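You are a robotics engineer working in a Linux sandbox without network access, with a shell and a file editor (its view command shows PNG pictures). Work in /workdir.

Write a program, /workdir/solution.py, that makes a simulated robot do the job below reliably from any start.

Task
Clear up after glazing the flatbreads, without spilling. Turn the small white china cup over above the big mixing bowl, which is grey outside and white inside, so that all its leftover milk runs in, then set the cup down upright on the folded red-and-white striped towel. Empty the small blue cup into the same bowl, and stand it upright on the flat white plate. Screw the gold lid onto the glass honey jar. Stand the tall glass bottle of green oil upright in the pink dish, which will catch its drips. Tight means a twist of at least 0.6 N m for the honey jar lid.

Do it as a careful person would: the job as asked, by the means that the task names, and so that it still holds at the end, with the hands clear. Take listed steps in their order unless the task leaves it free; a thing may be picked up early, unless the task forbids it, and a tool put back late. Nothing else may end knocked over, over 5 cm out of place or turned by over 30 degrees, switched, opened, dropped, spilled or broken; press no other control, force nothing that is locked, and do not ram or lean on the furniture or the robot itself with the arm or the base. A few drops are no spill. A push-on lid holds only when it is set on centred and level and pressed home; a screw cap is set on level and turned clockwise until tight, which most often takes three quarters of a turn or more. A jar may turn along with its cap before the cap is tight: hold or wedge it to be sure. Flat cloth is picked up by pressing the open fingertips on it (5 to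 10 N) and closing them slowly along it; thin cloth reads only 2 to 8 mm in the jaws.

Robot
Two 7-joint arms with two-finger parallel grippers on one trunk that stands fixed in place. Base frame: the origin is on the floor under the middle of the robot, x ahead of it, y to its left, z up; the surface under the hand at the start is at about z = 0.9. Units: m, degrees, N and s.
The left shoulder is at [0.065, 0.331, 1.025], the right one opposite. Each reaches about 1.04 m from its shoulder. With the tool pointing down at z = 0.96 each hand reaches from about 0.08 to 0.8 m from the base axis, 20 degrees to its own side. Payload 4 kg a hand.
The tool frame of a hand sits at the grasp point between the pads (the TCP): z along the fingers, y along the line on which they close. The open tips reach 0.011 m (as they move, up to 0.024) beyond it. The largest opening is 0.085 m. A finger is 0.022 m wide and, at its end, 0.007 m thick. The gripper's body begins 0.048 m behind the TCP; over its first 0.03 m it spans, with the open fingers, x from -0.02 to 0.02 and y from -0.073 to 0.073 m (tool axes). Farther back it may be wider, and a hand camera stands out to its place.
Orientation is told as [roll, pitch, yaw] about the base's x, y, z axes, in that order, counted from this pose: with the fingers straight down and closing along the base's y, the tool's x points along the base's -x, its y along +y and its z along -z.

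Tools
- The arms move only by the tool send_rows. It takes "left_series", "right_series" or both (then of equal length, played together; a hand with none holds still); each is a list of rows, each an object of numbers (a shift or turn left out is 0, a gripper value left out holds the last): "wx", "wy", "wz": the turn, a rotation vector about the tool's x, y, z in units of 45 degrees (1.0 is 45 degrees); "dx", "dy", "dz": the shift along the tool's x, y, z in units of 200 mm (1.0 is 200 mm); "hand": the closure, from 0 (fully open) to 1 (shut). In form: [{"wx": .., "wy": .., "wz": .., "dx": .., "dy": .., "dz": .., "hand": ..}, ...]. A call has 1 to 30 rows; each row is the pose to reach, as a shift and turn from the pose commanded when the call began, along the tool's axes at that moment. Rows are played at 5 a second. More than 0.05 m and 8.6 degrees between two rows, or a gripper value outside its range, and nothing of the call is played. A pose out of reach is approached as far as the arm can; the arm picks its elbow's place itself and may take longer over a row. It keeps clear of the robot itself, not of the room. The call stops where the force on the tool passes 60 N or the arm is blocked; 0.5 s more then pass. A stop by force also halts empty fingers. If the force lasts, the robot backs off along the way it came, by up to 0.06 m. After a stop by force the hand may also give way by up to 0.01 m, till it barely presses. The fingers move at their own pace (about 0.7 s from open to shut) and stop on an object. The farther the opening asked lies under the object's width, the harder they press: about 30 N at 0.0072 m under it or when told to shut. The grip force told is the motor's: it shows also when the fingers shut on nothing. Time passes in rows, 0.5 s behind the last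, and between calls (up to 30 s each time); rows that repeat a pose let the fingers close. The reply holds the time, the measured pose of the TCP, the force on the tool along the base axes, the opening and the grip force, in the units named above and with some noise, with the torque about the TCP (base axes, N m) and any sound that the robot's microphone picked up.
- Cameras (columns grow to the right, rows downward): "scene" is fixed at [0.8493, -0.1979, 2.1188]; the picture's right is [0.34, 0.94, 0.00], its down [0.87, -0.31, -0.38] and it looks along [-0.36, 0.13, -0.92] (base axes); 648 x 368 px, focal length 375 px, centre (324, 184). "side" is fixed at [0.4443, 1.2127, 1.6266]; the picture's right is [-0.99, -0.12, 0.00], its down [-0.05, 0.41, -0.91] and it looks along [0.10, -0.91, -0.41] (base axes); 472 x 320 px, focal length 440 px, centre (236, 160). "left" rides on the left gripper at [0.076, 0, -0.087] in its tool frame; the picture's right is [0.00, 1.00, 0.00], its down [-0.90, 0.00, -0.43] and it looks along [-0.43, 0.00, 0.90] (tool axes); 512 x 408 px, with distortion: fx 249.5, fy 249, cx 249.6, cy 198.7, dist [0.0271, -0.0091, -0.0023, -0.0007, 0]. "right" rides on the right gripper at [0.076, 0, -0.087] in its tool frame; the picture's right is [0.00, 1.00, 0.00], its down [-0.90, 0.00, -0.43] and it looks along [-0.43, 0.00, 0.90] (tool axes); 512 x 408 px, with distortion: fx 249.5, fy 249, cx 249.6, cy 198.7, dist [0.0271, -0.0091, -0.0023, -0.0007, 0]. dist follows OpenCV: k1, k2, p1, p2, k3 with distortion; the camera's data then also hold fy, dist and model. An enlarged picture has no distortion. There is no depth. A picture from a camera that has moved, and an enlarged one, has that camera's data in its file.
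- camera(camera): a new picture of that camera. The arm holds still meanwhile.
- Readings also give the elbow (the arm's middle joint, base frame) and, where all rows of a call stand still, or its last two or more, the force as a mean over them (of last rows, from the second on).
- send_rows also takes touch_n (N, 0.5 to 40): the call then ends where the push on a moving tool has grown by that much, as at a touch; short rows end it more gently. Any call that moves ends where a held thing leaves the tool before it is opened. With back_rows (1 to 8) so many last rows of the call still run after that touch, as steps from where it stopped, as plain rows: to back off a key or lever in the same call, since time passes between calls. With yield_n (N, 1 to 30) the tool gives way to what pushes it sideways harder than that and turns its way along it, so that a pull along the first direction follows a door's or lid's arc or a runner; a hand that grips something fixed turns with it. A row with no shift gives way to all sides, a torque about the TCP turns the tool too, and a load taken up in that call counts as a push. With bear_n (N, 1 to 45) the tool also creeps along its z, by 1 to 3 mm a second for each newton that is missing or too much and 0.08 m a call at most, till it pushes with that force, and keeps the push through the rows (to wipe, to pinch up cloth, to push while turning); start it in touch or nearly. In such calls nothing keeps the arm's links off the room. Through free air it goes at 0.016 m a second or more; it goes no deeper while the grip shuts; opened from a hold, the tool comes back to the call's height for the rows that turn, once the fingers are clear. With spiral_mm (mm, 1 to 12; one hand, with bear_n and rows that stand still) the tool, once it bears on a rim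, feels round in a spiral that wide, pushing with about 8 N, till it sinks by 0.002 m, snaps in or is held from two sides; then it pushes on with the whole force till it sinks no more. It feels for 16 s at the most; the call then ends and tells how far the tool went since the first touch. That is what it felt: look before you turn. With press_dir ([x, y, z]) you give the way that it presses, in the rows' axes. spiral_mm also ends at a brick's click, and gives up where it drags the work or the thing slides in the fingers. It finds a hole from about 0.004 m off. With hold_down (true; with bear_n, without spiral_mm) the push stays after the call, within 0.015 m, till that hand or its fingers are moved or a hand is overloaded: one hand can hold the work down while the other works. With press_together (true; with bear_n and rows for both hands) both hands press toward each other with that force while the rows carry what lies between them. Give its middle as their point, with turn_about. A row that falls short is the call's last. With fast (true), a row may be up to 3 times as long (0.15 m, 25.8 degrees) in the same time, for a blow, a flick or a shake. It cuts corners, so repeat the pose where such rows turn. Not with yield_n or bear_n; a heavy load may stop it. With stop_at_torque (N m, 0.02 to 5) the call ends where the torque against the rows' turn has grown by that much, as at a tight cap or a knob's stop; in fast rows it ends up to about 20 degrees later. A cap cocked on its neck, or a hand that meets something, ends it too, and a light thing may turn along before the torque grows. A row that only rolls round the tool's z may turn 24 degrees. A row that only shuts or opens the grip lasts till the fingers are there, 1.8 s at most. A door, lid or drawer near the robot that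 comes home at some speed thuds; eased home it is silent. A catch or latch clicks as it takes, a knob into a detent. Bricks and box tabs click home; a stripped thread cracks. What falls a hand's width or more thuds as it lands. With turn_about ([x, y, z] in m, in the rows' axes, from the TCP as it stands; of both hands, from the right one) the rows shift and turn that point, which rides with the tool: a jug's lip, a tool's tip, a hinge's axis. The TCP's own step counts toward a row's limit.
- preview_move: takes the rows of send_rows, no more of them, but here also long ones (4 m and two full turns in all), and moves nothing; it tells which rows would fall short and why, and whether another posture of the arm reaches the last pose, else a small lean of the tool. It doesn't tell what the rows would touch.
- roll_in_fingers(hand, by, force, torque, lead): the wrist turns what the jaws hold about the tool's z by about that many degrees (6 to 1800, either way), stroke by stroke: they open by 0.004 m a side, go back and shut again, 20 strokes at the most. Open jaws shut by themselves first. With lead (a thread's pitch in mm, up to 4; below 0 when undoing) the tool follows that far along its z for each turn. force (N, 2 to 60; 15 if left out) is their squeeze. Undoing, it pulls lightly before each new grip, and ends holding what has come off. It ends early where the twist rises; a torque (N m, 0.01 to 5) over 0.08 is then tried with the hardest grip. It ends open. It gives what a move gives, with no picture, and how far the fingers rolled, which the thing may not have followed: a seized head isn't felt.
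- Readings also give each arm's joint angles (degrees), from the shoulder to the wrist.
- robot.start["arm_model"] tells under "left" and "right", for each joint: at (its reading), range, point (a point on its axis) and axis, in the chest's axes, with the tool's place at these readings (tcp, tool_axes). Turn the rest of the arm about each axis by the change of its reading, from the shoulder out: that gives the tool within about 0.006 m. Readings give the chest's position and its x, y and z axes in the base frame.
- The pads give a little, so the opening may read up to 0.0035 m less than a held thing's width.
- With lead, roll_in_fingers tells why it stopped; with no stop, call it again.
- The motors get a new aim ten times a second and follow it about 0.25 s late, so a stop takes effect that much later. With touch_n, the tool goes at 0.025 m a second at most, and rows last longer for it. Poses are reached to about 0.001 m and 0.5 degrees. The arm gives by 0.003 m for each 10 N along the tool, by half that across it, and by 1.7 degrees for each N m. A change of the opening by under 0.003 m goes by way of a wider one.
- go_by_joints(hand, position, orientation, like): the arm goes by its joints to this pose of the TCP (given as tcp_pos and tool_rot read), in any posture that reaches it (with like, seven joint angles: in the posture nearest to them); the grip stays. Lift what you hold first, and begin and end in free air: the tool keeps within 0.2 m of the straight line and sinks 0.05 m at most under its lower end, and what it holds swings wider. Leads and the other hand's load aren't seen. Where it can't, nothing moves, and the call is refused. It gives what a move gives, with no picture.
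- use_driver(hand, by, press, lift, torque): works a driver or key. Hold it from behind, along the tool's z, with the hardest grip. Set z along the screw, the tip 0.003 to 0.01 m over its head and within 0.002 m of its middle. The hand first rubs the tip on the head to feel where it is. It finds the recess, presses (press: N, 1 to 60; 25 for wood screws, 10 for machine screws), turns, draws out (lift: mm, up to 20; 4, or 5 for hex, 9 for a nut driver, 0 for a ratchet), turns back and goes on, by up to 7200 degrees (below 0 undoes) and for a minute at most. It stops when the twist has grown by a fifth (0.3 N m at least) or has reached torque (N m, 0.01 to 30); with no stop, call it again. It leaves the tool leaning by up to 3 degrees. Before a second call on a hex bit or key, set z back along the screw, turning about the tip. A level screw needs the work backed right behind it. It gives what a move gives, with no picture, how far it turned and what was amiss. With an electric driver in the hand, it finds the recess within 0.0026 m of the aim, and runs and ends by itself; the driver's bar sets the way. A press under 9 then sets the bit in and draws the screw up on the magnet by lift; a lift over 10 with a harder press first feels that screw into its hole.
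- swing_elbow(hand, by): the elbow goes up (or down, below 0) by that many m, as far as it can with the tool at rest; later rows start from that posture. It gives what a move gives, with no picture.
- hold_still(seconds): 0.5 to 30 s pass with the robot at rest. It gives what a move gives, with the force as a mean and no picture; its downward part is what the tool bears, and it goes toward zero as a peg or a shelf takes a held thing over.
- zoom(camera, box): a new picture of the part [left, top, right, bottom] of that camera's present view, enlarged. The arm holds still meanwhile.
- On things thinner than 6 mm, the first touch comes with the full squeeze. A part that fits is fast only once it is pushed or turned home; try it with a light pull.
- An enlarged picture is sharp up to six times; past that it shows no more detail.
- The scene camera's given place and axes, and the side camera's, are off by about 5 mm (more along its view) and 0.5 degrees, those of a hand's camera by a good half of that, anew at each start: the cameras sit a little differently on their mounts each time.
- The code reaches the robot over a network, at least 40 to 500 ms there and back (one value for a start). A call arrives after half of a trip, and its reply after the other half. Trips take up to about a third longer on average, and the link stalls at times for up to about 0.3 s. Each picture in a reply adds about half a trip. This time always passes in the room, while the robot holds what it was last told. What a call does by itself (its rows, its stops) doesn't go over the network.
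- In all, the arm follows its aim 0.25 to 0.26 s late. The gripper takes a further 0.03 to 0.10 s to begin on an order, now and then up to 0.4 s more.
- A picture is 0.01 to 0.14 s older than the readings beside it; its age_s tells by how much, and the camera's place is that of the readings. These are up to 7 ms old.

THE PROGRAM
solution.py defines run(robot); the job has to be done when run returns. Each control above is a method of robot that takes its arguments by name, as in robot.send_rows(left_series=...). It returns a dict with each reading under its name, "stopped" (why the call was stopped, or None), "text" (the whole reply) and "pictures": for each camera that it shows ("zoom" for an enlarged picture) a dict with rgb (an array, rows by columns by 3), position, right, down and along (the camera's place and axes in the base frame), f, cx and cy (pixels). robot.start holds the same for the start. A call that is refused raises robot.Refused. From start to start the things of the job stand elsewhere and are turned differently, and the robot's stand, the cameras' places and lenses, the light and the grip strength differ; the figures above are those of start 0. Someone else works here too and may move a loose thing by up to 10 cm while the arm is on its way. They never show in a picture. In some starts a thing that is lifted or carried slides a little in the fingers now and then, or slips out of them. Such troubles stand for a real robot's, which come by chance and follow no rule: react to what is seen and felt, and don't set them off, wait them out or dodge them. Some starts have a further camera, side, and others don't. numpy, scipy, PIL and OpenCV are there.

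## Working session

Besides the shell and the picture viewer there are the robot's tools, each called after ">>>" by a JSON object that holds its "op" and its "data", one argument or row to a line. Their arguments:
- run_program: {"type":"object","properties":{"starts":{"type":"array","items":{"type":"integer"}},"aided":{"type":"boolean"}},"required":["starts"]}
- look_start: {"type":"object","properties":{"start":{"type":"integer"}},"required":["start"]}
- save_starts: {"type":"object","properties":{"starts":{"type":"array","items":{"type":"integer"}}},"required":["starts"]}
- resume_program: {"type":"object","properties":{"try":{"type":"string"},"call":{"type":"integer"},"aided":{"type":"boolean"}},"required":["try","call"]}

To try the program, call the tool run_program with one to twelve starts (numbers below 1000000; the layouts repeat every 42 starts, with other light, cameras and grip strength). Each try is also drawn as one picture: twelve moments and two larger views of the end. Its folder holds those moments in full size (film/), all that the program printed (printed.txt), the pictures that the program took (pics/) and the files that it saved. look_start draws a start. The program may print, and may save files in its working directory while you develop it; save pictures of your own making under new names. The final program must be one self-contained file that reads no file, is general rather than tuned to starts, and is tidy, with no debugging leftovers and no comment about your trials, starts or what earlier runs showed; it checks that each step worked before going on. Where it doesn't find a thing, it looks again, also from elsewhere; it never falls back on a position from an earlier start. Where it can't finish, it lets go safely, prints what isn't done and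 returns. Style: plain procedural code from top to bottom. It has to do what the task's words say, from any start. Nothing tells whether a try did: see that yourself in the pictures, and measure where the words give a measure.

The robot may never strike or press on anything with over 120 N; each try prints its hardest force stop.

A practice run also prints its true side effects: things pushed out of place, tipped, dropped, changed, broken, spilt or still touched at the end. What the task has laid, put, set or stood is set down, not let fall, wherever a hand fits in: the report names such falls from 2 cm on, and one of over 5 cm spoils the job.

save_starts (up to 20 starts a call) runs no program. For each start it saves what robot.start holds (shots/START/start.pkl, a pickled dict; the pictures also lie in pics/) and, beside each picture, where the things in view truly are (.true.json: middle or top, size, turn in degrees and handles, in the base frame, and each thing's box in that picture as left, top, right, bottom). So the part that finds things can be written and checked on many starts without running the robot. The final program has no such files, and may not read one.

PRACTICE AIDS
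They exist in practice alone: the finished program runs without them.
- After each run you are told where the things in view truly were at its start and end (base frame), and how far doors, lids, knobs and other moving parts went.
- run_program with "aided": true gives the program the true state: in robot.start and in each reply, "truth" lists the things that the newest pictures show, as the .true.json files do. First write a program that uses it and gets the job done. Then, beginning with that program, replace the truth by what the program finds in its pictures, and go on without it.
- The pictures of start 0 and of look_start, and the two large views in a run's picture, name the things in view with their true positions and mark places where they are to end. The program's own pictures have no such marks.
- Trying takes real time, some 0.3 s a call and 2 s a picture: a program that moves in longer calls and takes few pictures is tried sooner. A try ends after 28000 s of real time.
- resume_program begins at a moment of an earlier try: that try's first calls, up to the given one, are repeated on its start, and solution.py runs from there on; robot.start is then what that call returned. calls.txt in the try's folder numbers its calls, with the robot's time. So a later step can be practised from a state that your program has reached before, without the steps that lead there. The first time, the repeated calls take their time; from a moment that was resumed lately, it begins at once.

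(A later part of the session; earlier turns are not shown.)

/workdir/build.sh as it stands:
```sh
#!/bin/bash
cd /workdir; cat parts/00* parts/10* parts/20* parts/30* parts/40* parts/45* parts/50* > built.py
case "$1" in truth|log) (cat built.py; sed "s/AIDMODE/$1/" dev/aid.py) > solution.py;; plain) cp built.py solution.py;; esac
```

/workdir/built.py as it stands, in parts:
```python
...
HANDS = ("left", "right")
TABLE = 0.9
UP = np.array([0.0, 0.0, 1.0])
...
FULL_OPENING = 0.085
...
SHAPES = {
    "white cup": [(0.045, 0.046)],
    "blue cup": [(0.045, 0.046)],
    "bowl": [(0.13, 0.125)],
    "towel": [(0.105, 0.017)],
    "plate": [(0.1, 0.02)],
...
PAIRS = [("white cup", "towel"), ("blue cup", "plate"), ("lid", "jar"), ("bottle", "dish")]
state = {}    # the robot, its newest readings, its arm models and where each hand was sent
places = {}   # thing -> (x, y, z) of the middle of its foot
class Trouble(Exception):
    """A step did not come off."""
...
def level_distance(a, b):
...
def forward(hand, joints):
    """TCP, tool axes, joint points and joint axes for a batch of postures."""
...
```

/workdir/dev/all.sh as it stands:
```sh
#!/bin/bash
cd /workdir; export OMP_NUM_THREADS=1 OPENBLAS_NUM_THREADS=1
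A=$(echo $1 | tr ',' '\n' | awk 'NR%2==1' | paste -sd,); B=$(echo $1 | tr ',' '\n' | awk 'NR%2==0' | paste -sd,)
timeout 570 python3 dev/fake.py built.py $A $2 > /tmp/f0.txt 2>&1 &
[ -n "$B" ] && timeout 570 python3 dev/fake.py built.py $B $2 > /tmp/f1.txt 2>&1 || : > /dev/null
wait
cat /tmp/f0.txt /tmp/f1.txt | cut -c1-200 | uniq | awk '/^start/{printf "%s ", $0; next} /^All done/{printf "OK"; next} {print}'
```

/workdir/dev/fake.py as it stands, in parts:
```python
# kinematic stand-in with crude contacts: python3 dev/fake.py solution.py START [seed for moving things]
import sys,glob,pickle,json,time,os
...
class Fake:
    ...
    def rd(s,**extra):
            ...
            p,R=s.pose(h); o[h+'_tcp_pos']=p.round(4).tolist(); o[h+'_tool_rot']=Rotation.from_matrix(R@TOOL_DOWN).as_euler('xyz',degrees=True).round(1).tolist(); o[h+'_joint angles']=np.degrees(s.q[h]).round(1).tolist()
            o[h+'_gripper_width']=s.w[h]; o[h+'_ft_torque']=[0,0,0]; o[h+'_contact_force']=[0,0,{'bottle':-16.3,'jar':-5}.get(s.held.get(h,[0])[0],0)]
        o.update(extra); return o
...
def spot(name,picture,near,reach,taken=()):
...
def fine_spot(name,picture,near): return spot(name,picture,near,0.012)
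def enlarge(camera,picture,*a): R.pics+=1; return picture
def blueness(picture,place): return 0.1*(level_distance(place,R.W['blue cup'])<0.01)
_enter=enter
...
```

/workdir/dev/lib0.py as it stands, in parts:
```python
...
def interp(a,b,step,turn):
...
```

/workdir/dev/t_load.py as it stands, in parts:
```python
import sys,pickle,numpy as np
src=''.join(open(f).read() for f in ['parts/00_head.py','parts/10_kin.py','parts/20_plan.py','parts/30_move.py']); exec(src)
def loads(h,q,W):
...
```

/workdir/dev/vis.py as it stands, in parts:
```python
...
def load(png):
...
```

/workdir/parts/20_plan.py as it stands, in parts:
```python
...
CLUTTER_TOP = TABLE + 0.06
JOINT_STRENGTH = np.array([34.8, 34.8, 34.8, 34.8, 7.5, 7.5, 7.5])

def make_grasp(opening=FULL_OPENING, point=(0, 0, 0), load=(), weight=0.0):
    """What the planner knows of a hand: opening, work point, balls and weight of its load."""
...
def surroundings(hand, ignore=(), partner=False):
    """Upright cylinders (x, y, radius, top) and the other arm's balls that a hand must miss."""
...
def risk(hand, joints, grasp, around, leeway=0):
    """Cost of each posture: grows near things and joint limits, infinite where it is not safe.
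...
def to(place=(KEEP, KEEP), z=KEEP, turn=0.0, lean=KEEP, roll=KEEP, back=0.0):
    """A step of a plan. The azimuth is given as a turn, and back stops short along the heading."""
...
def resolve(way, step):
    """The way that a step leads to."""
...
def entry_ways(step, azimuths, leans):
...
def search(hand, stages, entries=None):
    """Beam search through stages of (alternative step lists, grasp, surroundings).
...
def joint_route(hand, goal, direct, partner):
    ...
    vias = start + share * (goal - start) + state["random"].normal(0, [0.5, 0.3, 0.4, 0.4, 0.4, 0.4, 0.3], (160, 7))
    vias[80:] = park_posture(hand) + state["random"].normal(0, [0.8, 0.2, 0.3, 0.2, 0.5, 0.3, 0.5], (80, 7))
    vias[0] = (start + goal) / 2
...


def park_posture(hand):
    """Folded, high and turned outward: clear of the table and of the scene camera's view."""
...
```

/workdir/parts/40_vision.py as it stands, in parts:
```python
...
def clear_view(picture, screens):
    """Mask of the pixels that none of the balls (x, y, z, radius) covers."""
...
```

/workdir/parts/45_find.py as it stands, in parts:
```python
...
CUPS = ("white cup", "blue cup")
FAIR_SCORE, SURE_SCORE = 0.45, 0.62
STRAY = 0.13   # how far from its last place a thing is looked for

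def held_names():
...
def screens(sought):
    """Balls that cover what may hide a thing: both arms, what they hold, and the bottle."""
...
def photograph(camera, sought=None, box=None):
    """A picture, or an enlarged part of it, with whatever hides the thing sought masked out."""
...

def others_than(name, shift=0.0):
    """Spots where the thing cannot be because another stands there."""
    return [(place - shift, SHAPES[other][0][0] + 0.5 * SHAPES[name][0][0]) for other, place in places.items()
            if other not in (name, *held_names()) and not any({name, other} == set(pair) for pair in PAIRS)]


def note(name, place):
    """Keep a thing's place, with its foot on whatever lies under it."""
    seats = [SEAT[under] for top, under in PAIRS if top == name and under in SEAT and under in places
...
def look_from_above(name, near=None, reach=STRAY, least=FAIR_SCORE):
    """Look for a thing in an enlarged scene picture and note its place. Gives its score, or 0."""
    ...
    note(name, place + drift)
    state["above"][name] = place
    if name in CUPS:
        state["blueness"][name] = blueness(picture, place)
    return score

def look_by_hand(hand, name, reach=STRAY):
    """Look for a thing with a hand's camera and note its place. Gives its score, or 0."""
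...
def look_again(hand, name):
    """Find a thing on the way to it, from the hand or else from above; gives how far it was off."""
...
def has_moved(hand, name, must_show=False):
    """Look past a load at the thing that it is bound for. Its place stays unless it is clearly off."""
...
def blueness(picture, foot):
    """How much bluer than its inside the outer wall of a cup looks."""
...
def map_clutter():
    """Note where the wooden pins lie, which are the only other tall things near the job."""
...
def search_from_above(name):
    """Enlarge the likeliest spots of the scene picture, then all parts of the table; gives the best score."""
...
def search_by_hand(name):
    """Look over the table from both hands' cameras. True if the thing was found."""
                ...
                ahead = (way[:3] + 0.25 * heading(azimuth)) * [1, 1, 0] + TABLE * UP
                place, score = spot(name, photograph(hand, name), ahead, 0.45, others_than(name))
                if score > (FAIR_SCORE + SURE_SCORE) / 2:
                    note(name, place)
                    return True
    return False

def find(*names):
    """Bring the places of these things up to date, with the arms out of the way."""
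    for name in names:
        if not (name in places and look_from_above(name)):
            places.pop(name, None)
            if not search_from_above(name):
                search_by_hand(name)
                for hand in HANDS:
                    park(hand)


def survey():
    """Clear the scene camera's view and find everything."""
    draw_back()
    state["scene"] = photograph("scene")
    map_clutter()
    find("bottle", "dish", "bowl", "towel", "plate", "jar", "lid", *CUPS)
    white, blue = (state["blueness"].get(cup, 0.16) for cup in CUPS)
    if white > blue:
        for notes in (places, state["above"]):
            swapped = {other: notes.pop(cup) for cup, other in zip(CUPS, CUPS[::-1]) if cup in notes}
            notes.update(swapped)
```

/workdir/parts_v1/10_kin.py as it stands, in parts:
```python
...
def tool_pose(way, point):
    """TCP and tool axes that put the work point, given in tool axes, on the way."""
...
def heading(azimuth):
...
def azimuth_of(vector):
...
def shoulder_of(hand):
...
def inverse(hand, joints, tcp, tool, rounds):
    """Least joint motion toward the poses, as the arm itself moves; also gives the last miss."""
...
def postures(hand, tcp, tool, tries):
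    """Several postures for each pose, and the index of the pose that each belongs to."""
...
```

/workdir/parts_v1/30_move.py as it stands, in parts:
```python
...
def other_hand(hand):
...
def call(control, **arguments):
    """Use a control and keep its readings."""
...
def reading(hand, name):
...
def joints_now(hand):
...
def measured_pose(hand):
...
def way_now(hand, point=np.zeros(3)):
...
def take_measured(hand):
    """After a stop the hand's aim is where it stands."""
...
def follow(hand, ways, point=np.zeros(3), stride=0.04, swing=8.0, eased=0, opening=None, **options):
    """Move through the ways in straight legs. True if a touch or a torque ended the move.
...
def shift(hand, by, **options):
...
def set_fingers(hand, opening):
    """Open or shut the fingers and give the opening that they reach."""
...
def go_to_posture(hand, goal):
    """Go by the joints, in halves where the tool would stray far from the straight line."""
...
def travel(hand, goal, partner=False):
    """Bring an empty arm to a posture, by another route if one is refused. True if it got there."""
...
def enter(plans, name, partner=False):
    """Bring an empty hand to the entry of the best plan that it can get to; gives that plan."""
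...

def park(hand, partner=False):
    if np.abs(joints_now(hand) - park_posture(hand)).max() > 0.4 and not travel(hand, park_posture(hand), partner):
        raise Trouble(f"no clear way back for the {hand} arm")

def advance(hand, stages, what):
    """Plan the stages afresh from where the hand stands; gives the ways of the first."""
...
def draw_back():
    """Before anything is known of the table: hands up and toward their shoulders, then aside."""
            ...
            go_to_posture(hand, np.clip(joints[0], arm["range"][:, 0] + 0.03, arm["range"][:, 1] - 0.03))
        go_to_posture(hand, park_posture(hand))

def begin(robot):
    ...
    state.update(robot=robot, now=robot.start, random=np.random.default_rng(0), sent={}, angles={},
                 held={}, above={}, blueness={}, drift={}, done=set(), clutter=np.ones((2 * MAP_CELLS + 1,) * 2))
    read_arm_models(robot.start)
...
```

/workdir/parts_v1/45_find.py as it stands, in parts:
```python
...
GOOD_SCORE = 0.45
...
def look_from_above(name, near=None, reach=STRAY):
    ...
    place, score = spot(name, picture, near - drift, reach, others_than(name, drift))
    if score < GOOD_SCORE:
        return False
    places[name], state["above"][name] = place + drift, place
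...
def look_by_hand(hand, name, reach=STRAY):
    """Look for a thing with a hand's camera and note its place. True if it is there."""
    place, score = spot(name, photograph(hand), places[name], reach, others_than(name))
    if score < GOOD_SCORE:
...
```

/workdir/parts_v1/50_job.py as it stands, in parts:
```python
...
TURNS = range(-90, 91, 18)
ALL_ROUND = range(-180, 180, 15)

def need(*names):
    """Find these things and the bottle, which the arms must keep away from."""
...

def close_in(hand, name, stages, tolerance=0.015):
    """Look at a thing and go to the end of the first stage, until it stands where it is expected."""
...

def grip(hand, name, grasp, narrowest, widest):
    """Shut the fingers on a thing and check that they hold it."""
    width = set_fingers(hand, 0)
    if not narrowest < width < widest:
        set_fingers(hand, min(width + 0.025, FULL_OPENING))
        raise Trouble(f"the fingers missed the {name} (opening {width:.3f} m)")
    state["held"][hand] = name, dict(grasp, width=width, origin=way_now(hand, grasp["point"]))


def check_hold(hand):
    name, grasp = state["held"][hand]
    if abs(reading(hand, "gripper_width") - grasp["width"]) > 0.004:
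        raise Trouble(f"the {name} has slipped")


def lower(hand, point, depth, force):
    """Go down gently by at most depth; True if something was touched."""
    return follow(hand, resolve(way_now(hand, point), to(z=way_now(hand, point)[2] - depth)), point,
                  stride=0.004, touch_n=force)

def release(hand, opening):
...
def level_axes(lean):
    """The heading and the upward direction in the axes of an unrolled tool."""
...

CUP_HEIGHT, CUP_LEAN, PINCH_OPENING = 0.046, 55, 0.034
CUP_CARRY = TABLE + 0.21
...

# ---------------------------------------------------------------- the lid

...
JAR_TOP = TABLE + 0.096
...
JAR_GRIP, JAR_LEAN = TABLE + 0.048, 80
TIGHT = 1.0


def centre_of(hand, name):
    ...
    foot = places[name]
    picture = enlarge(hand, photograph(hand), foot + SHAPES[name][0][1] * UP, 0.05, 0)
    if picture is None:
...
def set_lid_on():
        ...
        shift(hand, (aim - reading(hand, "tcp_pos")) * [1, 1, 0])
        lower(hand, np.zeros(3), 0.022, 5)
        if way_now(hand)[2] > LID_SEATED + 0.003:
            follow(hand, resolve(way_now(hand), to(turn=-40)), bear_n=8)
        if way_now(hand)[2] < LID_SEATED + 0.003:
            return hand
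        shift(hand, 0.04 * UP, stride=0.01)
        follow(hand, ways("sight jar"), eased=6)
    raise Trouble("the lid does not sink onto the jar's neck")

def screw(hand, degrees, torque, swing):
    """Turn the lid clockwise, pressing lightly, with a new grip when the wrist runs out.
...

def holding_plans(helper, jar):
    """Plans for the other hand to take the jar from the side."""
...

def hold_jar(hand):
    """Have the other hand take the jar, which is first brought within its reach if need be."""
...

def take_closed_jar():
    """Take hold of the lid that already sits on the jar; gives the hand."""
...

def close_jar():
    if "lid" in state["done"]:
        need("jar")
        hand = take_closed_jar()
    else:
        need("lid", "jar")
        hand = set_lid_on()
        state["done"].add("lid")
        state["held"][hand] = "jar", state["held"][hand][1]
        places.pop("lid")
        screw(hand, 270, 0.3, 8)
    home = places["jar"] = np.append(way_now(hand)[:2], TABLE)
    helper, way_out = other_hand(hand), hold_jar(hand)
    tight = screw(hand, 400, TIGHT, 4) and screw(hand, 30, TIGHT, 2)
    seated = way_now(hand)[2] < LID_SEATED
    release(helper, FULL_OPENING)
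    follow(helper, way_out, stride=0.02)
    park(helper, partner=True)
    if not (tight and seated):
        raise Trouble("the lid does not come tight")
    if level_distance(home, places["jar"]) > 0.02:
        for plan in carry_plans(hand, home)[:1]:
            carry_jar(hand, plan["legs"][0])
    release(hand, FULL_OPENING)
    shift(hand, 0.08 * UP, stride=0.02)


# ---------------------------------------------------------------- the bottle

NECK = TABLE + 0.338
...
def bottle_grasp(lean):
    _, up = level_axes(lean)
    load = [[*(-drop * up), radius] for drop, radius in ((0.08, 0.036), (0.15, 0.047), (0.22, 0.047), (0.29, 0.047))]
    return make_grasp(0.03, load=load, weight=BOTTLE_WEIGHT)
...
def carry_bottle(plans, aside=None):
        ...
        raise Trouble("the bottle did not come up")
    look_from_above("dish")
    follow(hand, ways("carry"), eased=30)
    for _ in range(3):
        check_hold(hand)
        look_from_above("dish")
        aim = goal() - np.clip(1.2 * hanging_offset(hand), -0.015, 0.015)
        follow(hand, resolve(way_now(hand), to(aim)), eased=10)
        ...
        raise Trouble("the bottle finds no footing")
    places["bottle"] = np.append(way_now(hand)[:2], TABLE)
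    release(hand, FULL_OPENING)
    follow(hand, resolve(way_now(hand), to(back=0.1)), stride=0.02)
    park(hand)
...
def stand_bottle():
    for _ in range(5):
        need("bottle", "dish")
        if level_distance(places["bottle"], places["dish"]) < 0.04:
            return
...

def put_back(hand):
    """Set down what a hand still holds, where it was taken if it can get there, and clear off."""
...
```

```bash
cd /workdir; cat > dev/ed.py <<'E'
def sub(f,*pairs):
    s=open(f).read()
    for a,b in pairs:
        assert s.count(a)==1,(f,a,s.count(a))
        s=s.replace(a,b)
    open(f,'w').write(s)
def between(f,a,b,new):
    s=open(f).read(); i=s.index(a); j=s.index(b,i) if b else len(s)
    open(f,'w').write(s[:i]+new+s[j:])
E
python3 - <<'E'
exec(open('dev/ed.py').read())
F='parts/45_find.py'
between(F,'def others_than','def note','''def others_than(name, shift=0.0):
    """Spots where the thing cannot be because another stands there."""
    stacks = [set(pair) for pair in PAIRS if pair[0] not in CUPS or pair[0] in state["done"]]
    return [(place - shift, SHAPES[other][0][0] + 0.5 * SHAPES[name][0][0]) for other, place in places.items()
            if other not in (name, *held_names()) and {name, other} not in stacks]


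''')
sub(F,('''def note(name, place):
    """Keep a thing's place, with its foot on whatever lies under it."""''','''def note(name, place):
    """Keep a thing's place, with its foot on whatever it belongs on if that lies under it."""'''),
('''                place, score = spot(name, photograph(hand, name), ahead, 0.45, others_than(name))
                if score > (FAIR_SCORE + SURE_SCORE) / 2:
                    note(name, place)
''','''                picture = photograph(hand, name)
                place, score = spot(name, picture, ahead, 0.45, others_than(name))
                if score > (FAIR_SCORE + SURE_SCORE) / 2:
                    note(name, place)
                    state["blueness"][name] = blueness(picture, place)
'''),
('''    state["above"][name] = place
    if name in CUPS:
        state["blueness"][name] = blueness(picture, place)
''','''    state["above"][name], state["blueness"][name] = place, blueness(picture, place)
'''))
between(F,'def find(*names)',None,'''def find(*names):
    """Bring the places of these things up to date, with the arms out of the way."""
    for name in names:
        if not (name in places and look_from_above(name)):
            places.pop(name, None)
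            if not search_from_above(name):
                search_by_hand(name)
                park_both()
    white, blue = (state["blueness"].get(cup, BARELY_BLUE) for cup in CUPS)
    if white > blue and not state["done"]:
        for notes in (places, state["above"], state["blueness"]):
            notes.update({other: notes.pop(cup) for cup, other in zip(CUPS, CUPS[::-1]) if cup in notes})


def need(*names):
    """Find these things and the bottle, which the arms must keep away from."""
    find(*dict.fromkeys(("bottle", *names)))
    for name in names:
        if name not in places:
            raise Trouble(f"cannot find the {name}")


def survey():
    """Clear the scene camera's view and find everything."""
    draw_back()
    state["scene"] = photograph("scene")
    map_clutter()
    find("bottle", "dish", "bowl", "towel", "plate", "jar", "lid", *CUPS)


''')
sub(F,('STRAY = 0.13 ','BARELY_BLUE = 0.16\nSTRAY = 0.13 '))

sub('parts/30_move.py',('''def advance(hand''','''def park_both():
    """Take both arms away, the one that is nearer to being parked first."""
    for hand in sorted(HANDS, key=lambda hand: np.abs(joints_now(hand) - park_posture(hand)).max()):
        park(hand, partner=True)


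def advance(hand'''))

F='parts/50_job.py'
between(F,'def need(*names)','def close_in','')
between(F,'def grip(','def lower(','''def grip(hand, name, grasp, narrowest, widest):
    """Shut the fingers on a thing and check that they hold it."""
    width = set_fingers(hand, 0)
    if not narrowest < width < widest:
        set_fingers(hand, min(width + 0.025, FULL_OPENING))
        raise Trouble(f"the fingers missed the {name} (opening {width:.3f} m)")
    state["held"][hand] = name, dict(grasp, narrowest=narrowest - 0.002, origin=way_now(hand, grasp["point"]))


def still_holds(hand):
    return reading(hand, "gripper_width") > state["held"][hand][1]["narrowest"]


def check_hold(hand):
    if not still_holds(hand):
        raise Trouble(f"the {state['held'][hand][0]} has slipped out")


''')
between(F,'CUP_HEIGHT, CUP_LEAN','# ---------------------------------------------------------------- the lid','''CUP_HEIGHT, CUP_LEAN, PINCH_OPENING = 0.046, 40, 0.034
CUP_CARRY = TABLE + 0.21
ON_TARGET = 0.028


def cup_grasp(side):
    """A pinch on the wall to one side of the cup; the work point is the middle of the rim."""
    ahead, up = level_axes(CUP_LEAN)
    rim = np.array([0, side * 0.039, 0]) + 0.0035 * ahead + 0.003 * up
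    return make_grasp(PINCH_OPENING, rim, [*(rim - 0.02 * up), 0.047], 2.0)


def cup_stages(hand, cup, target, grasp):
    """Named stages from above the cup to above its place on the target."""
    side, empty = np.sign(grasp["point"][1]), dict(grasp, load=np.zeros((0, 4)), weight=0.0)
    shut, rim, seat = dict(grasp, opening=0.01), places[cup][2] + CUP_HEIGHT, TABLE + SEAT[target] + CUP_HEIGHT
    free, over = surroundings(hand, [cup]), surroundings(hand, [cup, target])
    start = over if cup in state["done"] else free
    stages = {"hover": ([[to(places[cup], rim + 0.07, back=0.06)]], empty, start),
              "pinch": ([[to(places[cup], rim + 0.037), to(z=rim)]], empty, start),
              "lift": ([[to(z=rim + 0.03), to(z=CUP_CARRY)]], shut, start)}
    if cup not in state["done"]:
        stages.update({
            "near bowl": ([[to(places["bowl"], CUP_CARRY, turn, back=0.14)] for turn in TURNS], shut, free),
            "over bowl": ([[to(places["bowl"], turn=turn)] for turn in (-20, 0, 20)], shut, free),
            "pour": ([[to(z=TABLE + 0.195, turn=turn, lean=68, roll=80 * side),
                       to(z=TABLE + 0.205, lean=79, roll=115 * side),
                       to(z=TABLE + 0.255, lean=98, roll=168 * side)] for turn in (-25, 0, 25)], shut, free),
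            "turn up": ([[to(z=TABLE + 0.22, turn=turn, lean=70, roll=90 * side),
                          to(z=CUP_CARRY, lean=CUP_LEAN, roll=0)] for turn in (-25, 0, 25)], shut, free)})
    stages.update({
        "near target": ([[to(places[target], CUP_CARRY, turn, back=back)] for turn in TURNS for back in (0.13, 0.18)],
                        shut, free),
        "over target": ([[to(places[target], turn=turn), to(z=seat + 0.035)] for turn in (-20, 0, 20)], shut, over),
        "set down": ([[to(z=seat), to(z=seat + 0.04), to(z=seat + 0.09, back=0.08)]], empty, over)})
    return stages


def onward(stages, first):
    names = list(stages)
    return [stages[name] for name in names[names.index(first):]]


def clear_cup(cup, target):
    """Empty a cup into the bowl, unless that is done, and stand it on the target."""
    need(target, cup, *(() if cup in state["done"] else ("bowl",)))
    if cup in state["done"] and level_distance(places[cup], places[target]) < ON_TARGET:
        return
    plans = []
    for hand in HANDS:
        for side in (1, -1):
            stages = cup_stages(hand, cup, target, cup_grasp(side))
            plans += search(hand, onward(stages, "pinch"), entry_ways(stages["hover"][0][0][0], ALL_ROUND, [CUP_LEAN]))
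    plan = enter(plans, cup)
    hand, grasp = plan["hand"], cup_grasp(np.sign(plan["grasp"]["point"][1]))
    point = grasp["point"]

    def rest(first):
        return onward(cup_stages(hand, cup, target, grasp), first)

    def ways(stage):
        return advance(hand, rest(stage), f"with the {cup} ({stage})")

    def carry(stage, goal, must_show=False):
        for _ in range(4):
            follow(hand, ways(stage), point, eased=7)
            check_hold(hand)
            if not has_moved(hand, goal, must_show):
                return
        raise Trouble(f"the {goal} does not stay in place")

    close_in(hand, cup, lambda: rest("hover"))
    above, pinch = ways("pinch")
    follow(hand, above, point, stride=0.02, opening=PINCH_OPENING)
    if follow(hand, pinch, point, stride=0.005, touch_n=6):
        raise Trouble(f"the fingers came down on the {cup}")
    grip(hand, cup, grasp, 0.004, 0.016)
    follow(hand, ways("lift"), point, stride=0.03, eased=5)
    check_hold(hand)
    if cup not in state["done"]:
        carry("near bowl", "bowl", must_show=True)
        carry("over bowl", "bowl")
        follow(hand, ways("pour"), point, swing=6)
        call("hold_still", seconds=2)
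        check_hold(hand)
        state["done"].add(cup)
        follow(hand, ways("turn up"), point)
    carry("near target", target)
    follow(hand, ways("over target"), point, stride=0.03, eased=5)
    check_hold(hand)
    if not lower(hand, point, 0.06, 3):
        raise Trouble(f"the {cup} found no footing")
    note(cup, way_now(hand, point))
    release(hand, PINCH_OPENING)
    follow(hand, [resolve(way_now(hand, point), step) for step in
                  (to(z=places[cup][2] + 0.09), to(z=places[cup][2] + 0.14, back=0.08))], point, stride=0.02)
    set_fingers(hand, FULL_OPENING)
    look_by_hand(hand, target)
    look_again(hand, cup)
    if level_distance(places[cup], places[target]) > ON_TARGET:
        raise Trouble(f"the {cup} is not well on the {target}")


''')
sub(F,('''enlarge(hand, photograph(hand), foot +''','''enlarge(hand, state["robot"].start["pictures"][hand] | camera_place(hand), name, foot +'''))
sub(F,('''state["robot"].start["pictures"][hand] | camera_place(hand)''','photograph(hand)'),
 ('    if score < GOOD_SCORE:\n        raise Trouble(f"the {name} does not show','    if score < SURE_SCORE:\n        raise Trouble(f"the {name} does not show'),
 ('TIGHT = 1.0\n','TIGHT = 0.8\n'),
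 ('''        lower(hand, np.zeros(3), 0.022, 5)
        if way_now(hand)[2] > LID_SEATED + 0.003:
            follow(hand, resolve(way_now(hand), to(turn=-40)), bear_n=8)
        if way_now(hand)[2] < LID_SEATED + 0.003:
            return hand
        shift(hand, 0.04 * UP, stride=0.01)
''','''        touched = lower(hand, np.zeros(3), 0.032, 5)
        if touched and way_now(hand)[2] > LID_SEATED + 0.003:
            follow(hand, resolve(way_now(hand), to(turn=-40)), bear_n=8)
        if touched and way_now(hand)[2] < LID_SEATED + 0.003:
            return hand
        follow(hand, resolve(way_now(hand), to(z=JAR_TOP + 0.055)), stride=0.01)
        take_measured(hand)
'''))
between(F,'def screw(','def holding_plans','''def regrip_lid(hand, turn):
    """Let go of the lid on the jar, turn the hand back, and take the lid again at the right height."""
    release(hand, LID_OPENING)
    follow(hand, resolve(way_now(hand), to(z=LID_SEATED + 0.003, turn=turn)))
    take_measured(hand)
    follow(hand, resolve(way_now(hand), to(places["jar"], LID_SEATED - 0.001)))
    grip(hand, "jar", make_grasp(0.06), 0.055, 0.063)


def wrist_room(hand):
    """How many degrees the hand can still turn clockwise."""
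    _, tool, _, axes = forward(hand, joints_now(hand)[None])
    sense = np.sign(axes[0, 6] @ tool[0, :, 2])
    return np.degrees(state["arms"][hand]["range"][6, 1] - sense * joints_now(hand)[6]) - 12


def screw(hand, degrees, torque, swing):
    """Turn the lid clockwise, pressing lightly, with a new grip when the wrist runs out.

    True if the twist rose to the torque before so many degrees were turned.
    """
    while degrees > 1:
        if wrist_room(hand) < 45:
            regrip_lid(hand, 180)
        elif way_now(hand)[2] < LID_SEATED - 0.0045:
            regrip_lid(hand, 0)
        stroke = min(degrees, wrist_room(hand) - 15, 28 * swing)
        stopped = follow(hand, resolve(way_now(hand), to(turn=-stroke)), swing=swing, bear_n=12, stop_at_torque=torque)
        check_hold(hand)
        places["jar"] = np.append(way_now(hand)[:2], TABLE)
        if stopped:
            return True
        degrees -= stroke
    return False


def tighten(hand):
    """Screw the lid home while the jar is held. True once the twist has been measured as tight."""
    for _ in range(3):
        if not screw(hand, 400, 0.6, 4):
            return False
        twist = 0.0
        for _ in range(5):
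            follow(hand, resolve(way_now(hand), to(turn=-np.clip(3.2 * (TIGHT + 0.2 - twist), 1, 3))))
            twist = call("hold_still", seconds=0.5)[f"{hand}_ft_torque"][2]
            if twist > TIGHT:
                return True
    return False


''')
between(F,'def close_jar','# ---------------------------------------------------------------- the bottle','''def close_jar():
    if "jar" in state["done"]:
        return
    if "lid" in state["done"]:
        need("jar")
        hand = take_closed_jar()
    else:
        need("jar", "lid")
        hand = set_lid_on()
        state["done"].add("lid")
        places.pop("lid")
        state["held"][hand] = "jar", dict(state["held"][hand][1], origin=way_now(hand))
    screw(hand, 270, 0.3, 8)
    home = state.setdefault("jar home", places["jar"])
    helper, way_out = other_hand(hand), hold_jar(hand)
    if not tighten(hand):
        raise Trouble("the lid does not come tight")
    state["done"].add("jar")
    release(helper, FULL_OPENING)
    follow(helper, way_out, stride=0.02)
    park(helper, partner=True)
    if level_distance(home, places["jar"]) > 0.02:
        for plan in carry_plans(hand, home)[:1]:
            carry_jar(hand, plan["legs"][0])
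    release(hand, FULL_OPENING)
    shift(hand, 0.08 * UP, stride=0.02)


''')
sub(F,('((0.08, 0.036), (0.15, 0.047), (0.22, 0.047), (0.29, 0.047))]','((0.08, 0.036), (0.15, 0.047), (0.22, 0.047), (0.29, 0.047), (0.32, 0.045))]'),
 ('''    look_from_above("dish")
    follow(hand, ways("carry"), eased=30)
    for _ in range(3):
        check_hold(hand)
        look_from_above("dish")
        aim''','''    has_moved(hand, "dish")
    follow(hand, ways("carry"), eased=30)
    for _ in range(3):
        check_hold(hand)
        if has_moved(hand, "dish"):
            follow(hand, ways("carry"), eased=15)
        aim'''),
 ('''    places["bottle"] = np.append(way_now(hand)[:2], TABLE)
    release(hand, FULL_OPENING)
    follow(hand, resolve(way_now(hand), to(back=0.1)), stride=0.02)''','''    note("bottle", way_now(hand))
    release(hand, FULL_OPENING)
    follow(hand, resolve(way_now(hand), to(back=0.1)), stride=0.02)'''),
 ('        need("bottle", "dish")\n','        need("dish", "bottle")\n'))
between(F,'def put_back',None,'''def put_down(hand):
    """Set down what a hand still holds, where it was taken if it is in the air, and open the hand."""
    name, grasp = state["held"][hand]
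    point, origin = grasp["point"], grasp["origin"]
    way = way_now(hand, point)
    if still_holds(hand):
        if way[2] > origin[2] + 0.025 and name != "jar":
            options = [[to(z=max(way[2], origin[2] + 0.055), lean=origin[4], roll=0), to(origin, turn=turn),
                        to(z=origin[2] + 0.035)] for turn in TURNS]
            for plan in search(hand, [(options, grasp, surroundings(hand, [name]))])[:1]:
                follow(hand, plan["legs"][0], point, stride=0.03, eased=10)
        lower(hand, point, max(way_now(hand, point)[2] - origin[2], 0) + 0.025, 3 + 0.6 * grasp["weight"])
    note(name, way_now(hand, point))
    release(hand, PINCH_OPENING if name in (*CUPS, "dish") else FULL_OPENING)


def back_off(hand):
    """Let go safely and draw the fingers straight back."""
    take_measured(hand)
    if hand in state["held"]:
        put_down(hand)
    if not is_parked(hand):
        shift(hand, -0.085 * measured_pose(hand)[1][:, 2], stride=0.02)
    set_fingers(hand, FULL_OPENING)


def attempt(words, step, *things):
    """Carry out a step, and tell if it did not come off. True if it did."""
    try:
        step(*things)
        return True
    except Trouble as trouble:
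        print(f"Trying to {words}: {trouble}.")
        return False


def accomplish(words, step, *things):
    """Try a step up to three times, each time ending with both arms out of the way. True if it came off."""
    for _ in range(3):
        done = attempt(words, step, *things)
        if not done:
            for hand in sorted(HANDS, key=lambda hand: -measured_pose(hand)[1][2, 2]):
                attempt("let go", back_off, hand)
        attempt("take the arms away", park_both)
        if done:
            return True
    return False


def run(robot):
    begin(robot)
    accomplish("look over the table", survey)
    steps = [("empty the white cup into the bowl and stand it on the towel", clear_cup, "white cup", "towel"),
             ("empty the blue cup into the bowl and stand it on the plate", clear_cup, "blue cup", "plate"),
             ("screw the lid onto the honey jar", close_jar),
             ("stand the oil bottle in the dish", stand_bottle),
             ("have the dish in its place", return_dish)]
    for step in steps:
        accomplish(*step)
    # A second round finds whether everything still holds, and mends what does not.
    undone = [step[0] for step in steps if not accomplish(*step)]
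    print("Not done: " + "; ".join(undone) + "." if undone else "All done.")
''')
sub('parts/30_move.py',('''def park(hand, partner=False):
    if np.abs(joints_now(hand) - park_posture(hand)).max() > 0.4 and not travel(hand, park_posture(hand), partner):''','''def is_parked(hand):
    return np.abs(joints_now(hand) - PARKED).max() < 0.4


def park(hand, partner=False):
    if not (is_parked(hand) or travel(hand, PARKED, partner)):'''),
('''    """Take both arms away, the one that is nearer to being parked first."""
    for hand in sorted(HANDS, key=lambda hand: np.abs(joints_now(hand) - park_posture(hand)).max()):
        park(hand, partner=True)''','''    """Take both arms away, first the one whose hand points less steeply down."""
    for hand in level_hand_first():
        park(hand, partner=not is_parked(other_hand(hand)))'''),
('''def park_both''','''def level_hand_first():
    """At the jar, the hand that holds it from the side has to leave before the one on top."""
    return sorted(HANDS, key=lambda hand: -measured_pose(hand)[1][2, 2])


def park_both'''),
('''    """Take both arms away, first the one whose hand points less steeply down."""
''',''),
('go_to_posture(hand, park_posture(hand))','go_to_posture(hand, PARKED)'),
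('''done=set(), clutter''','''done=set(), scene=robot.start["pictures"]["scene"],
                 clutter'''))
sub(F,('sorted(HANDS, key=lambda hand: -measured_pose(hand)[1][2, 2])','level_hand_first()'))
between('parts/20_plan.py','def park_posture',None,'')
sub('parts/20_plan.py',('park_posture(hand) + state','PARKED + state'),('JOINT_STRENGTH = np','PARKED = np.radians([-65, -15, 0, 72, 0, 105, 0])   # folded, high and turned outward, out of the scene camera\'s way\nJOINT_STRENGTH = np'))
sub('dev/fake.py',("def blueness(picture,place): return 0.1*","def clear_view(picture,screens): return np.ones(picture['rgb'].shape[:2],np.float32)\ndef blueness(picture,place): return 0.3*"),
 ("o[h+'_ft_torque']=[0,0,0]","o[h+'_ft_torque']=[0,0,0.9 if s.turned>265 and s.held.get(h,[0])[0]=='lid' else 0]"),
 ("def enlarge(camera,picture,*a): R.pics+=1; return picture","def enlarge(camera,picture,name,*a): R.pics+=1; screens(name); return picture"))
E
./build.sh; grep -n "GOOD_SCORE\|park_posture" built.py; dev/all.sh 0,1,2,3,4,5,6,7,8,9,10,11,12,13,14,15,16,17,18,19,20,21,22,23,24,25,26,27,28,29,30,31,32,33,34,35,36,37,38,39,40,41
```

```text
start 0 Traceback (most recent call last):
  File "/workdir/dev/fake.py", line 92, in <module>
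    LOG=[]; t=time.process_time(); R=Fake(int(n)); print('start',n); run(R); print('   cpu %.0f sim %.0f (joints %.0f) calls %d pics %d'%(time.process_time()-t,R.t,R.gbj,R.calls,R.pics),*LOG,flush=Tru
                                                                     ~~~^^^
  File "<string>", line 1589, in run
  File "<string>", line 1570, in accomplish
  File "<string>", line 1560, in attempt
  File "<string>", line 1066, in clear_cup
  File "<string>", line 1041, in ways
  File "<string>", line 1038, in rest
  File "<string>", line 1020, in onward
ValueError: 'turn up' is not in list
start 1 Traceback (most recent call last):
  File "/workdir/dev/fake.py", line 92, in <module>
    LOG=[]; t=time.process_time(); R=Fake(int(n)); print('start',n); run(R); print('   cpu %.0f sim %.0f (joints %.0f) calls %d pics %d'%(time.process_time()-t,R.t,R.gbj,R.calls,R.pics),*LOG,flush=Tru
                                                                     ~~~^^^
  File "<string>", line 1589, in run
  File "<string>", line 1570, in accomplish
  File "<string>", line 1560, in attempt
  File "<string>", line 1066, in clear_cup
  File "<string>", line 1041, in ways
  File "<string>", line 1038, in rest
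  File "<string>", line 1020, in onward
ValueError: 'turn up' is not in list
```

```bash
cd /workdir; python3 - <<'E'
exec(open('dev/ed.py').read())
sub('parts/50_job.py',('''        state["done"].add(cup)
        follow(hand, ways("turn up"), point)
''','''        follow(hand, ways("turn up"), point)
        state["done"].add(cup)
'''))
E
./build.sh; dev/all.sh 0,1,2,3,4,5,6,7,8,9,10,11,12,13,14,15,16,17,18,19,20,21,22,23,24,25,26,27,28,29,30,31,32,33,34,35,36,37,38,39,40,41
```

```text
start 0 OK   cpu 6 sim 248 (joints 81) calls 94 pics 65 white:r239 blue :r238 lid:r69 jar:l22 bottl:l27
start 2 Trying to empty the blue cup into the bowl and stand it on the plate: no clear way to the blue cup.
Not done: empty the blue cup into the bowl and stand it on the plate.
   cpu 13 sim 198 (joints 68) calls 83 pics 76 white:l229 lid:r68 jar:l26 bottl:l26
start 4 OK   cpu 6 sim 254 (joints 92) calls 97 pics 65 white:l233 blue :l243 lid:r63 jar:l33 bottl:l34
start 6 OK   cpu 7 sim 237 (joints 83) calls 91 pics 65 white:r235 blue :l225 lid:r55 jar:l27 bottl:l50
start 8 Trying to empty the blue cup into the bowl and stand it on the plate: no clear way to the blue cup.
Not done: empty the blue cup into the bowl and stand it on the plate.
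   cpu 13 sim 285 (joints 104) calls 121 pics 89 white:r240 lid:r57 jar:l21 bottl:l23 dish:l26 bottl:l35 dish:l18
start 10 Trying to empty the blue cup into the bowl and stand it on the plate: no clear way to the blue cup.
Not done: empty the blue cup into the bowl and stand it on the plate.
   cpu 10 sim 197 (joints 64) calls 84 pics 76 white:r238 lid:r58 jar:l21 bottl:l59
start 12 OK   cpu 7 sim 259 (joints 95) calls 93 pics 65 white:l239 blue :l238 lid:r105 jar:l61 bottl:l45
start 14 OK   cpu 6 sim 248 (joints 87) calls 89 pics 65 white:r240 blue :r237 lid:r56 jar:l23 bottl:l34
start 16 OK   cpu 7 sim 269 (joints 92) calls 108 pics 68 white:r241 blue :r234 lid:r58 jar:l21 dish:l15 bottl:l63
start 18 Trying to empty the blue cup into the bowl and stand it on the plate: no clear way to the blue cup.
Not done: empty the blue cup into the bowl and stand it on the plate.
   cpu 11 sim 199 (joints 66) calls 85 pics 76 white:r239 lid:r66 jar:l21 bottl:l26
start 20 OK   cpu 7 sim 255 (joints 86) calls 95 pics 65 white:r244 blue :r236 lid:r63 jar:l20 bottl:l40
start 22 OK   cpu 8 sim 239 (joints 81) calls 90 pics 65 white:r237 blue :l230 lid:r61 jar:l20 bottl:l44
start 24 Trying to empty the blue cup into the bowl and stand it on the plate: no clear way to the blue cup.
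Not done: empty the blue cup into the bowl and stand it on the plate.
   cpu 11 sim 199 (joints 67) calls 87 pics 76 white:r237 lid:r61 jar:l22 bottl:l28
start 26 OK   cpu 8 sim 283 (joints 106) calls 111 pics 73 white:r240 blue :l248 lid:r58 jar:l21 dish:l18 bottl:l34 dish:l16
start 28 OK   cpu 7 sim 245 (joints 87) calls 90 pics 65 white:l237 blue :l245 lid:r63 jar:l21 bottl:l28
start 30 Trying to empty the blue cup into the bowl and stand it on the plate: no clear way to the blue cup.
Not done: empty the blue cup into the bowl and stand it on the plate.
   cpu 8 sim 234 (joints 81) calls 102 pics 84 white:r239 lid:r60 jar:l20 dish:l28 bottl:l34 dish:l16
start 32 Trying to empty the blue cup into the bowl and stand it on the plate: no clear way to the blue cup.
Not done: empty the blue cup into the bowl and stand it on the plate.
   cpu 13 sim 200 (joints 70) calls 85 pics 76 white:l229 lid:r58 jar:l21 bottl:l37
start 34 OK   cpu 7 sim 242 (joints 86) calls 92 pics 65 white:l238 blue :l235 lid:r89 jar:l68 bottl:l25
start 36 OK   cpu 8 sim 293 (joints 110) calls 113 pics 73 white:r242 blue :l233 lid:r61 jar:l20 dish:l15 bottl:l46 dish:l15
start 38 OK   cpu 7 sim 241 (joints 75) calls 92 pics 65 white:r239 blue :l238 lid:r62 jar:l22 bottl:l32
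start 40 Trying to empty the blue cup into the bowl and stand it on the plate: no clear way to the blue cup.
Not done: empty the blue cup into the bowl and stand it on the plate.
   cpu 13 sim 276 (joints 96) calls 121 pics 89 white:r236 lid:r59 jar:l21 bottl:l23 dish:l22 bottl:l34 dish:l18
start 1 OK   cpu 6 sim 250 (joints 80) calls 95 pics 65 white:r239 blue :l259 lid:r84 jar:l24 bottl:l29
start 3 OK   cpu 6 sim 253 (joints 95) calls 92 pics 65 white:r247 blue :l260 lid:r62 jar:l29 bottl:l33
start 5 OK   cpu 7 sim 244 (joints 79) calls 92 pics 65 white:r239 blue :l231 lid:r60 jar:l21 bottl:l25
start 7 OK   cpu 7 sim 239 (joints 82) calls 87 pics 65 white:l239 blue :l230 lid:r61 jar:l24 bottl:l34
start 9 OK   cpu 6 sim 244 (joints 79) calls 94 pics 65 white:r241 blue :r235 lid:r74 jar:l37 bottl:l37
start 11 Trying to empty the blue cup into the bowl and stand it on the plate: no clear way to the blue cup.
Not done: empty the blue cup into the bowl and stand it on the plate.
   cpu 12 sim 252 (joints 102) calls 105 pics 84 white:r244 lid:r61 jar:l19 dish:l34 bottl:l38 dish:l19
start 13 Trying to empty the blue cup into the bowl and stand it on the plate: no clear way to the blue cup.
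Not done: empty the blue cup into the bowl and stand it on the plate.
   cpu 10 sim 245 (joints 95) calls 106 pics 84 white:l232 lid:r64 jar:l49 dish:l16 bottl:l35 dish:l16
start 15 OK   cpu 7 sim 239 (joints 81) calls 92 pics 65 white:r239 blue :l235 lid:r60 jar:l21 bottl:l36
start 17 OK   cpu 11 sim 307 (joints 104) calls 118 pics 73 white:r243 blue :r229 lid:r59 jar:l37 dish:l57 bottl:l37 dish:l23
start 19 OK   cpu 7 sim 288 (joints 100) calls 113 pics 73 white:r239 blue :r233 lid:r58 jar:l22 dish:l32 bottl:l35 dish:l16
start 21 OK   cpu 7 sim 243 (joints 84) calls 90 pics 65 white:l232 blue :r240 lid:r65 jar:l25 bottl:l25
start 23 Trying to empty the blue cup into the bowl and stand it on the plate: no clear way to the blue cup.
Not done: empty the blue cup into the bowl and stand it on the plate.
   cpu 12 sim 243 (joints 92) calls 107 pics 84 white:r238 lid:r61 jar:l20 dish:l21 bottl:l36 dish:l15
start 25 Trying to empty the blue cup into the bowl and stand it on the plate: no clear way to the blue cup.
Not done: empty the blue cup into the bowl and stand it on the plate.
   cpu 11 sim 201 (joints 66) calls 86 pics 76 white:r242 lid:r58 jar:l19 bottl:l37
start 27 OK   cpu 12 sim 307 (joints 103) calls 117 pics 73 white:r233 blue :r236 lid:r59 jar:l41 dish:r41 bottl:r35 dish:l35
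start 29 OK   cpu 8 sim 298 (joints 114) calls 117 pics 73 white:r236 blue :l237 lid:r80 jar:l52 dish:l16 bottl:l38 dish:l16
start 31 OK   cpu 7 sim 246 (joints 86) calls 93 pics 65 white:l229 blue :l227 lid:r64 jar:l20 bottl:l37
start 33 OK   cpu 8 sim 298 (joints 110) calls 116 pics 73 white:r242 blue :l244 lid:r64 jar:l21 dish:l15 bottl:l47 dish:l15
start 35 Trying to empty the blue cup into the bowl and stand it on the plate: no clear way to the blue cup.
Not done: empty the blue cup into the bowl and stand it on the plate.
   cpu 11 sim 244 (joints 90) calls 103 pics 84 white:r239 lid:r56 jar:l21 dish:l19 bottl:l34 dish:l18
start 37 OK   cpu 7 sim 244 (joints 88) calls 92 pics 65 white:r238 blue :l230 lid:r61 jar:l22 bottl:l32
start 39 Trying to empty the blue cup into the bowl and stand it on the plate: no clear way to the blue cup.
Not done: empty the blue cup into the bowl and stand it on the plate.
   cpu 12 sim 242 (joints 93) calls 105 pics 84 white:r241 lid:r57 jar:l22 dish:l24 bottl:l35 dish:l19
start 41 Trying to empty the blue cup into the bowl and stand it on the plate: no clear way to the blue cup.
!!short right [0.] [[ -99.    3.  -84.  114. -177.  -66.  -83.]]
!!short right [0.] [[ -97.    2.  -82.  114. -178.  -66.  -90.]]
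!!short right [0.] [[ -96.    2.  -80.  114. -178.  -66.  -97.]]
!!short right [0.] [[ -95.    2.  -79.  114. -178.  -66. -105.]]
!!short right [0.] [[ -94.    2.  -78.  114. -178.  -66. -113.]]
!!short right [0.] [[ -94.    1.  -77.  114. -178.  -66. -120.]]
!!short right [0.] [[ -93.    1.  -77.  114. -179.  -66. -128.]]
!!short right [0.] [[ -92.    1.  -76.  114. -179.  -66. -136.]]
!!short right [0.] [[ -92.    1.  -75.  114. -179.  -66. -143.]]
Trying to screw the lid onto the honey jar: the other hand cannot get at the jar.
!!short right [0.] [[ -92.    1.  -75.  114. -179.  -66. -143.]]
!!short right [0.] [[ -95.   -3.  -74.  112. -183.  -69. -137.]]
!!short right [0.] [[ -95.   -6.  -71.  109. -186.  -73. -133.]]
!!short right [0.] [[ -94.   -8.  -68.  107. -188.  -77. -131.]]
!!short right [0.] [[ -94.   -9.  -66.  104. -189.  -80. -129.]]
!!short right [0.] [[ -93.  -10.  -64.  101. -189.  -83. -129.]]
Trying to take the arms away: no clear way back for the right arm.
Trying to empty the blue cup into the bowl and stand it on the plate: no clear way to the blue cup.
Not done: empty the blue cup into the bowl and stand it on the plate.
   cpu 13 sim 226 (joints 95) calls 99 pics 79 white:r238 lid:r65 jar:r21 jar:l24 bottl:l38
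```

```bash
cd /workdir; python3 - <<'E'
exec(open('dev/ed.py').read())
F='parts/50_job.py'
sub(F,('CUP_HEIGHT, CUP_LEAN, PINCH_OPENING = 0.046, 40, 0.034\n','CUP_HEIGHT, PINCH_OPENING = 0.046, 0.034\nCUP_LEANS = (40, 47, 55)   # a steep pinch holds more of the wall, a flat one reaches farther\n'),
('''def cup_grasp(side):''','''def cup_grasp(side, lean):'''),
('''    ahead, up = level_axes(CUP_LEAN)
    rim = np.array([0, side * 0.039, 0]) + 0.0035 * ahead + 0.003 * up
    return make_grasp(PINCH_OPENING, rim, [*(rim - 0.02 * up), 0.047], 2.0)
''','''    ahead, up = level_axes(lean)
    rim = np.array([0, side * 0.039, 0]) + 0.004 * ahead + np.interp(lean, (40, 55), (0.003, -0.002)) * up
    return dict(make_grasp(PINCH_OPENING, rim, [*(rim - 0.02 * up), 0.047], 2.0), side=side, lean=lean)
'''),
('''    side, empty = np.sign(grasp["point"][1]), dict(grasp, load=np.zeros((0, 4)), weight=0.0)''','''    side, lean, empty = grasp["side"], grasp["lean"], dict(grasp, load=np.zeros((0, 4)), weight=0.0)'''),
('lean=CUP_LEAN, roll=0)]','lean=lean, roll=0)]'),
('''    plans = []
    for hand in HANDS:
        for side in (1, -1):
            stages = cup_stages(hand, cup, target, cup_grasp(side))
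            plans += search(hand, onward(stages, "pinch"), entry_ways(stages["hover"][0][0][0], ALL_ROUND, [CUP_LEAN]))
    plan = enter(plans, cup)
    hand, grasp = plan["hand"], cup_grasp(np.sign(plan["grasp"]["point"][1]))
''','''    plan = enter(cup_plans(cup, target), cup)
    hand, grasp = plan["hand"], cup_grasp(plan["grasp"]["side"], plan["grasp"]["lean"])
'''),
('''def clear_cup(''','''def cup_plans(cup, target):
    """Plans with the steepest pinch that can do the whole task with some reach to spare."""
    for lean in CUP_LEANS:
        plans = []
        for hand in HANDS:
            spare = 0.915 + 0.0033 * (lean - 40) - level_distance(places[target], shoulder_of(hand))
            for side in (1, -1) if spare > 0.025 or lean == CUP_LEANS[-1] else ():
                stages = cup_stages(hand, cup, target, cup_grasp(side, lean))
                plans += search(hand, onward(stages, "pinch"), entry_ways(stages["hover"][0][0][0], ALL_ROUND, [lean]))
        if plans:
            break
    return plans


def clear_cup('''))
between(F,'def wrist_room','def tighten','''def turning_room(hand, sense):
    """How many degrees the hand can turn about the jar, clockwise if sense is -1."""
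    joints, around = joints_now(hand)[None], surroundings(hand, ["jar", "lid"], partner=True)
    for turn in range(10, 200, 10):
        way = resolve(way_now(hand), to(turn=sense * turn))
        joints, _ = inverse(hand, joints, *tool_pose(way[None], np.zeros(3)), 3)
        if not np.isfinite(risk(hand, joints, make_grasp(0.06), around, leeway=1)[0]):
            return turn - 30
    return 180


def screw(hand, degrees, torque, swing):
    """Turn the lid clockwise, pressing lightly, with a new grip when the wrist runs out.

    True if the twist rose to the torque before so many degrees were turned.
    """
    while degrees > 1:
        if turning_room(hand, -1) < 30:
            regrip_lid(hand, max(turning_room(hand, 1), 0))
        elif way_now(hand)[2] < LID_SEATED - 0.0045:
            regrip_lid(hand, 0)
        stroke = min(degrees, turning_room(hand, -1), 28 * swing)
        if stroke <= 0:
            raise Trouble("the wrist has no room to turn")
        stopped = follow(hand, resolve(way_now(hand), to(turn=-stroke)), swing=swing, bear_n=12, stop_at_torque=torque)
        check_hold(hand)
        places["jar"] = np.append(way_now(hand)[:2], TABLE)
        if stopped:
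            return True
        degrees -= stroke
    return False


''')
between(F,'def hold_jar','def take_closed_jar','''def within_reach(helper, jar):
    return min([plan["cost"] for plan in holding_plans(helper, jar)], default=np.inf) < 70


def bring_jar_near(hand, helper):
    """Carry the jar by its lid to the nearest spot at which the other hand can take it."""
    jar = places["jar"]
    toward = azimuth_of(shoulder_of(helper) - jar)
    for distance in np.arange(0.05, 0.46, 0.05):
        for goal in jar + distance * heading(toward + np.array([0, -20, -40, 20, 40])):
            if goal[0] > min(jar[0], 0.3) and level_distance(goal, shoulder_of(helper)) < 0.92:
                plans = carry_plans(hand, goal)
                if plans and within_reach(helper, goal):
                    return carry_jar(hand, plans[0]["legs"][0])
    raise Trouble("the other hand cannot get at the jar")


def hold_jar(hand, helper):
    """Have the other hand take the jar from the side; gives its way out."""
    if not within_reach(helper, places["jar"]):
        bring_jar_near(hand, helper)
    plan = enter(holding_plans(helper, places["jar"]), "jar", partner=True)
    set_fingers(helper, FULL_OPENING)
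    if follow(helper, plan["legs"][0], stride=0.005, touch_n=8):
        raise Trouble("the fingers bumped the jar")
    grip(helper, "jar", make_grasp(), 0.062, 0.074)
    return [plan["legs"][0][0], plan["entry"]]


''')
sub(F,('''    helper, way_out = other_hand(hand), hold_jar(hand)
''','''    helper = other_hand(hand)
    way_out = hold_jar(hand, helper)
'''))
E
cat > /tmp/a.py <<'E'
exec(open('/workdir/dev/vis.py').read())
st=pickle.load(open('shots/0/start.pkl','rb'))
class R: start=st
begin(R); state['now']=dict(st); state['now']['right_joint angles']=np.degrees(PARKED)
exec(open('parts/50_job.py').read())
for lean in (40,47,55):
    for d in np.arange(0.8,1.05,0.01):
        g=cup_grasp(1,lean); w=np.array([[*(shoulder_of('left')+d*heading(-20.))[:2],TABLE+z,-20,lean,0] for z in (0.21,0.052)])
        ok=[]
        for k in range(2):
            j,_=postures('left',*tool_pose(w[k:k+1],g['point']),200); ok.append(len(j) and np.isfinite(risk('left',j,g,surroundings('left'))).any())
        if not all(ok): print(lean,d,ok); break
E
python3 /tmp/a.py
```

```text
40 0.8600000000000001 [np.False_, np.True_]
47 0.9000000000000001 [0, np.True_]
55 0.9400000000000002 [0, np.True_]
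```

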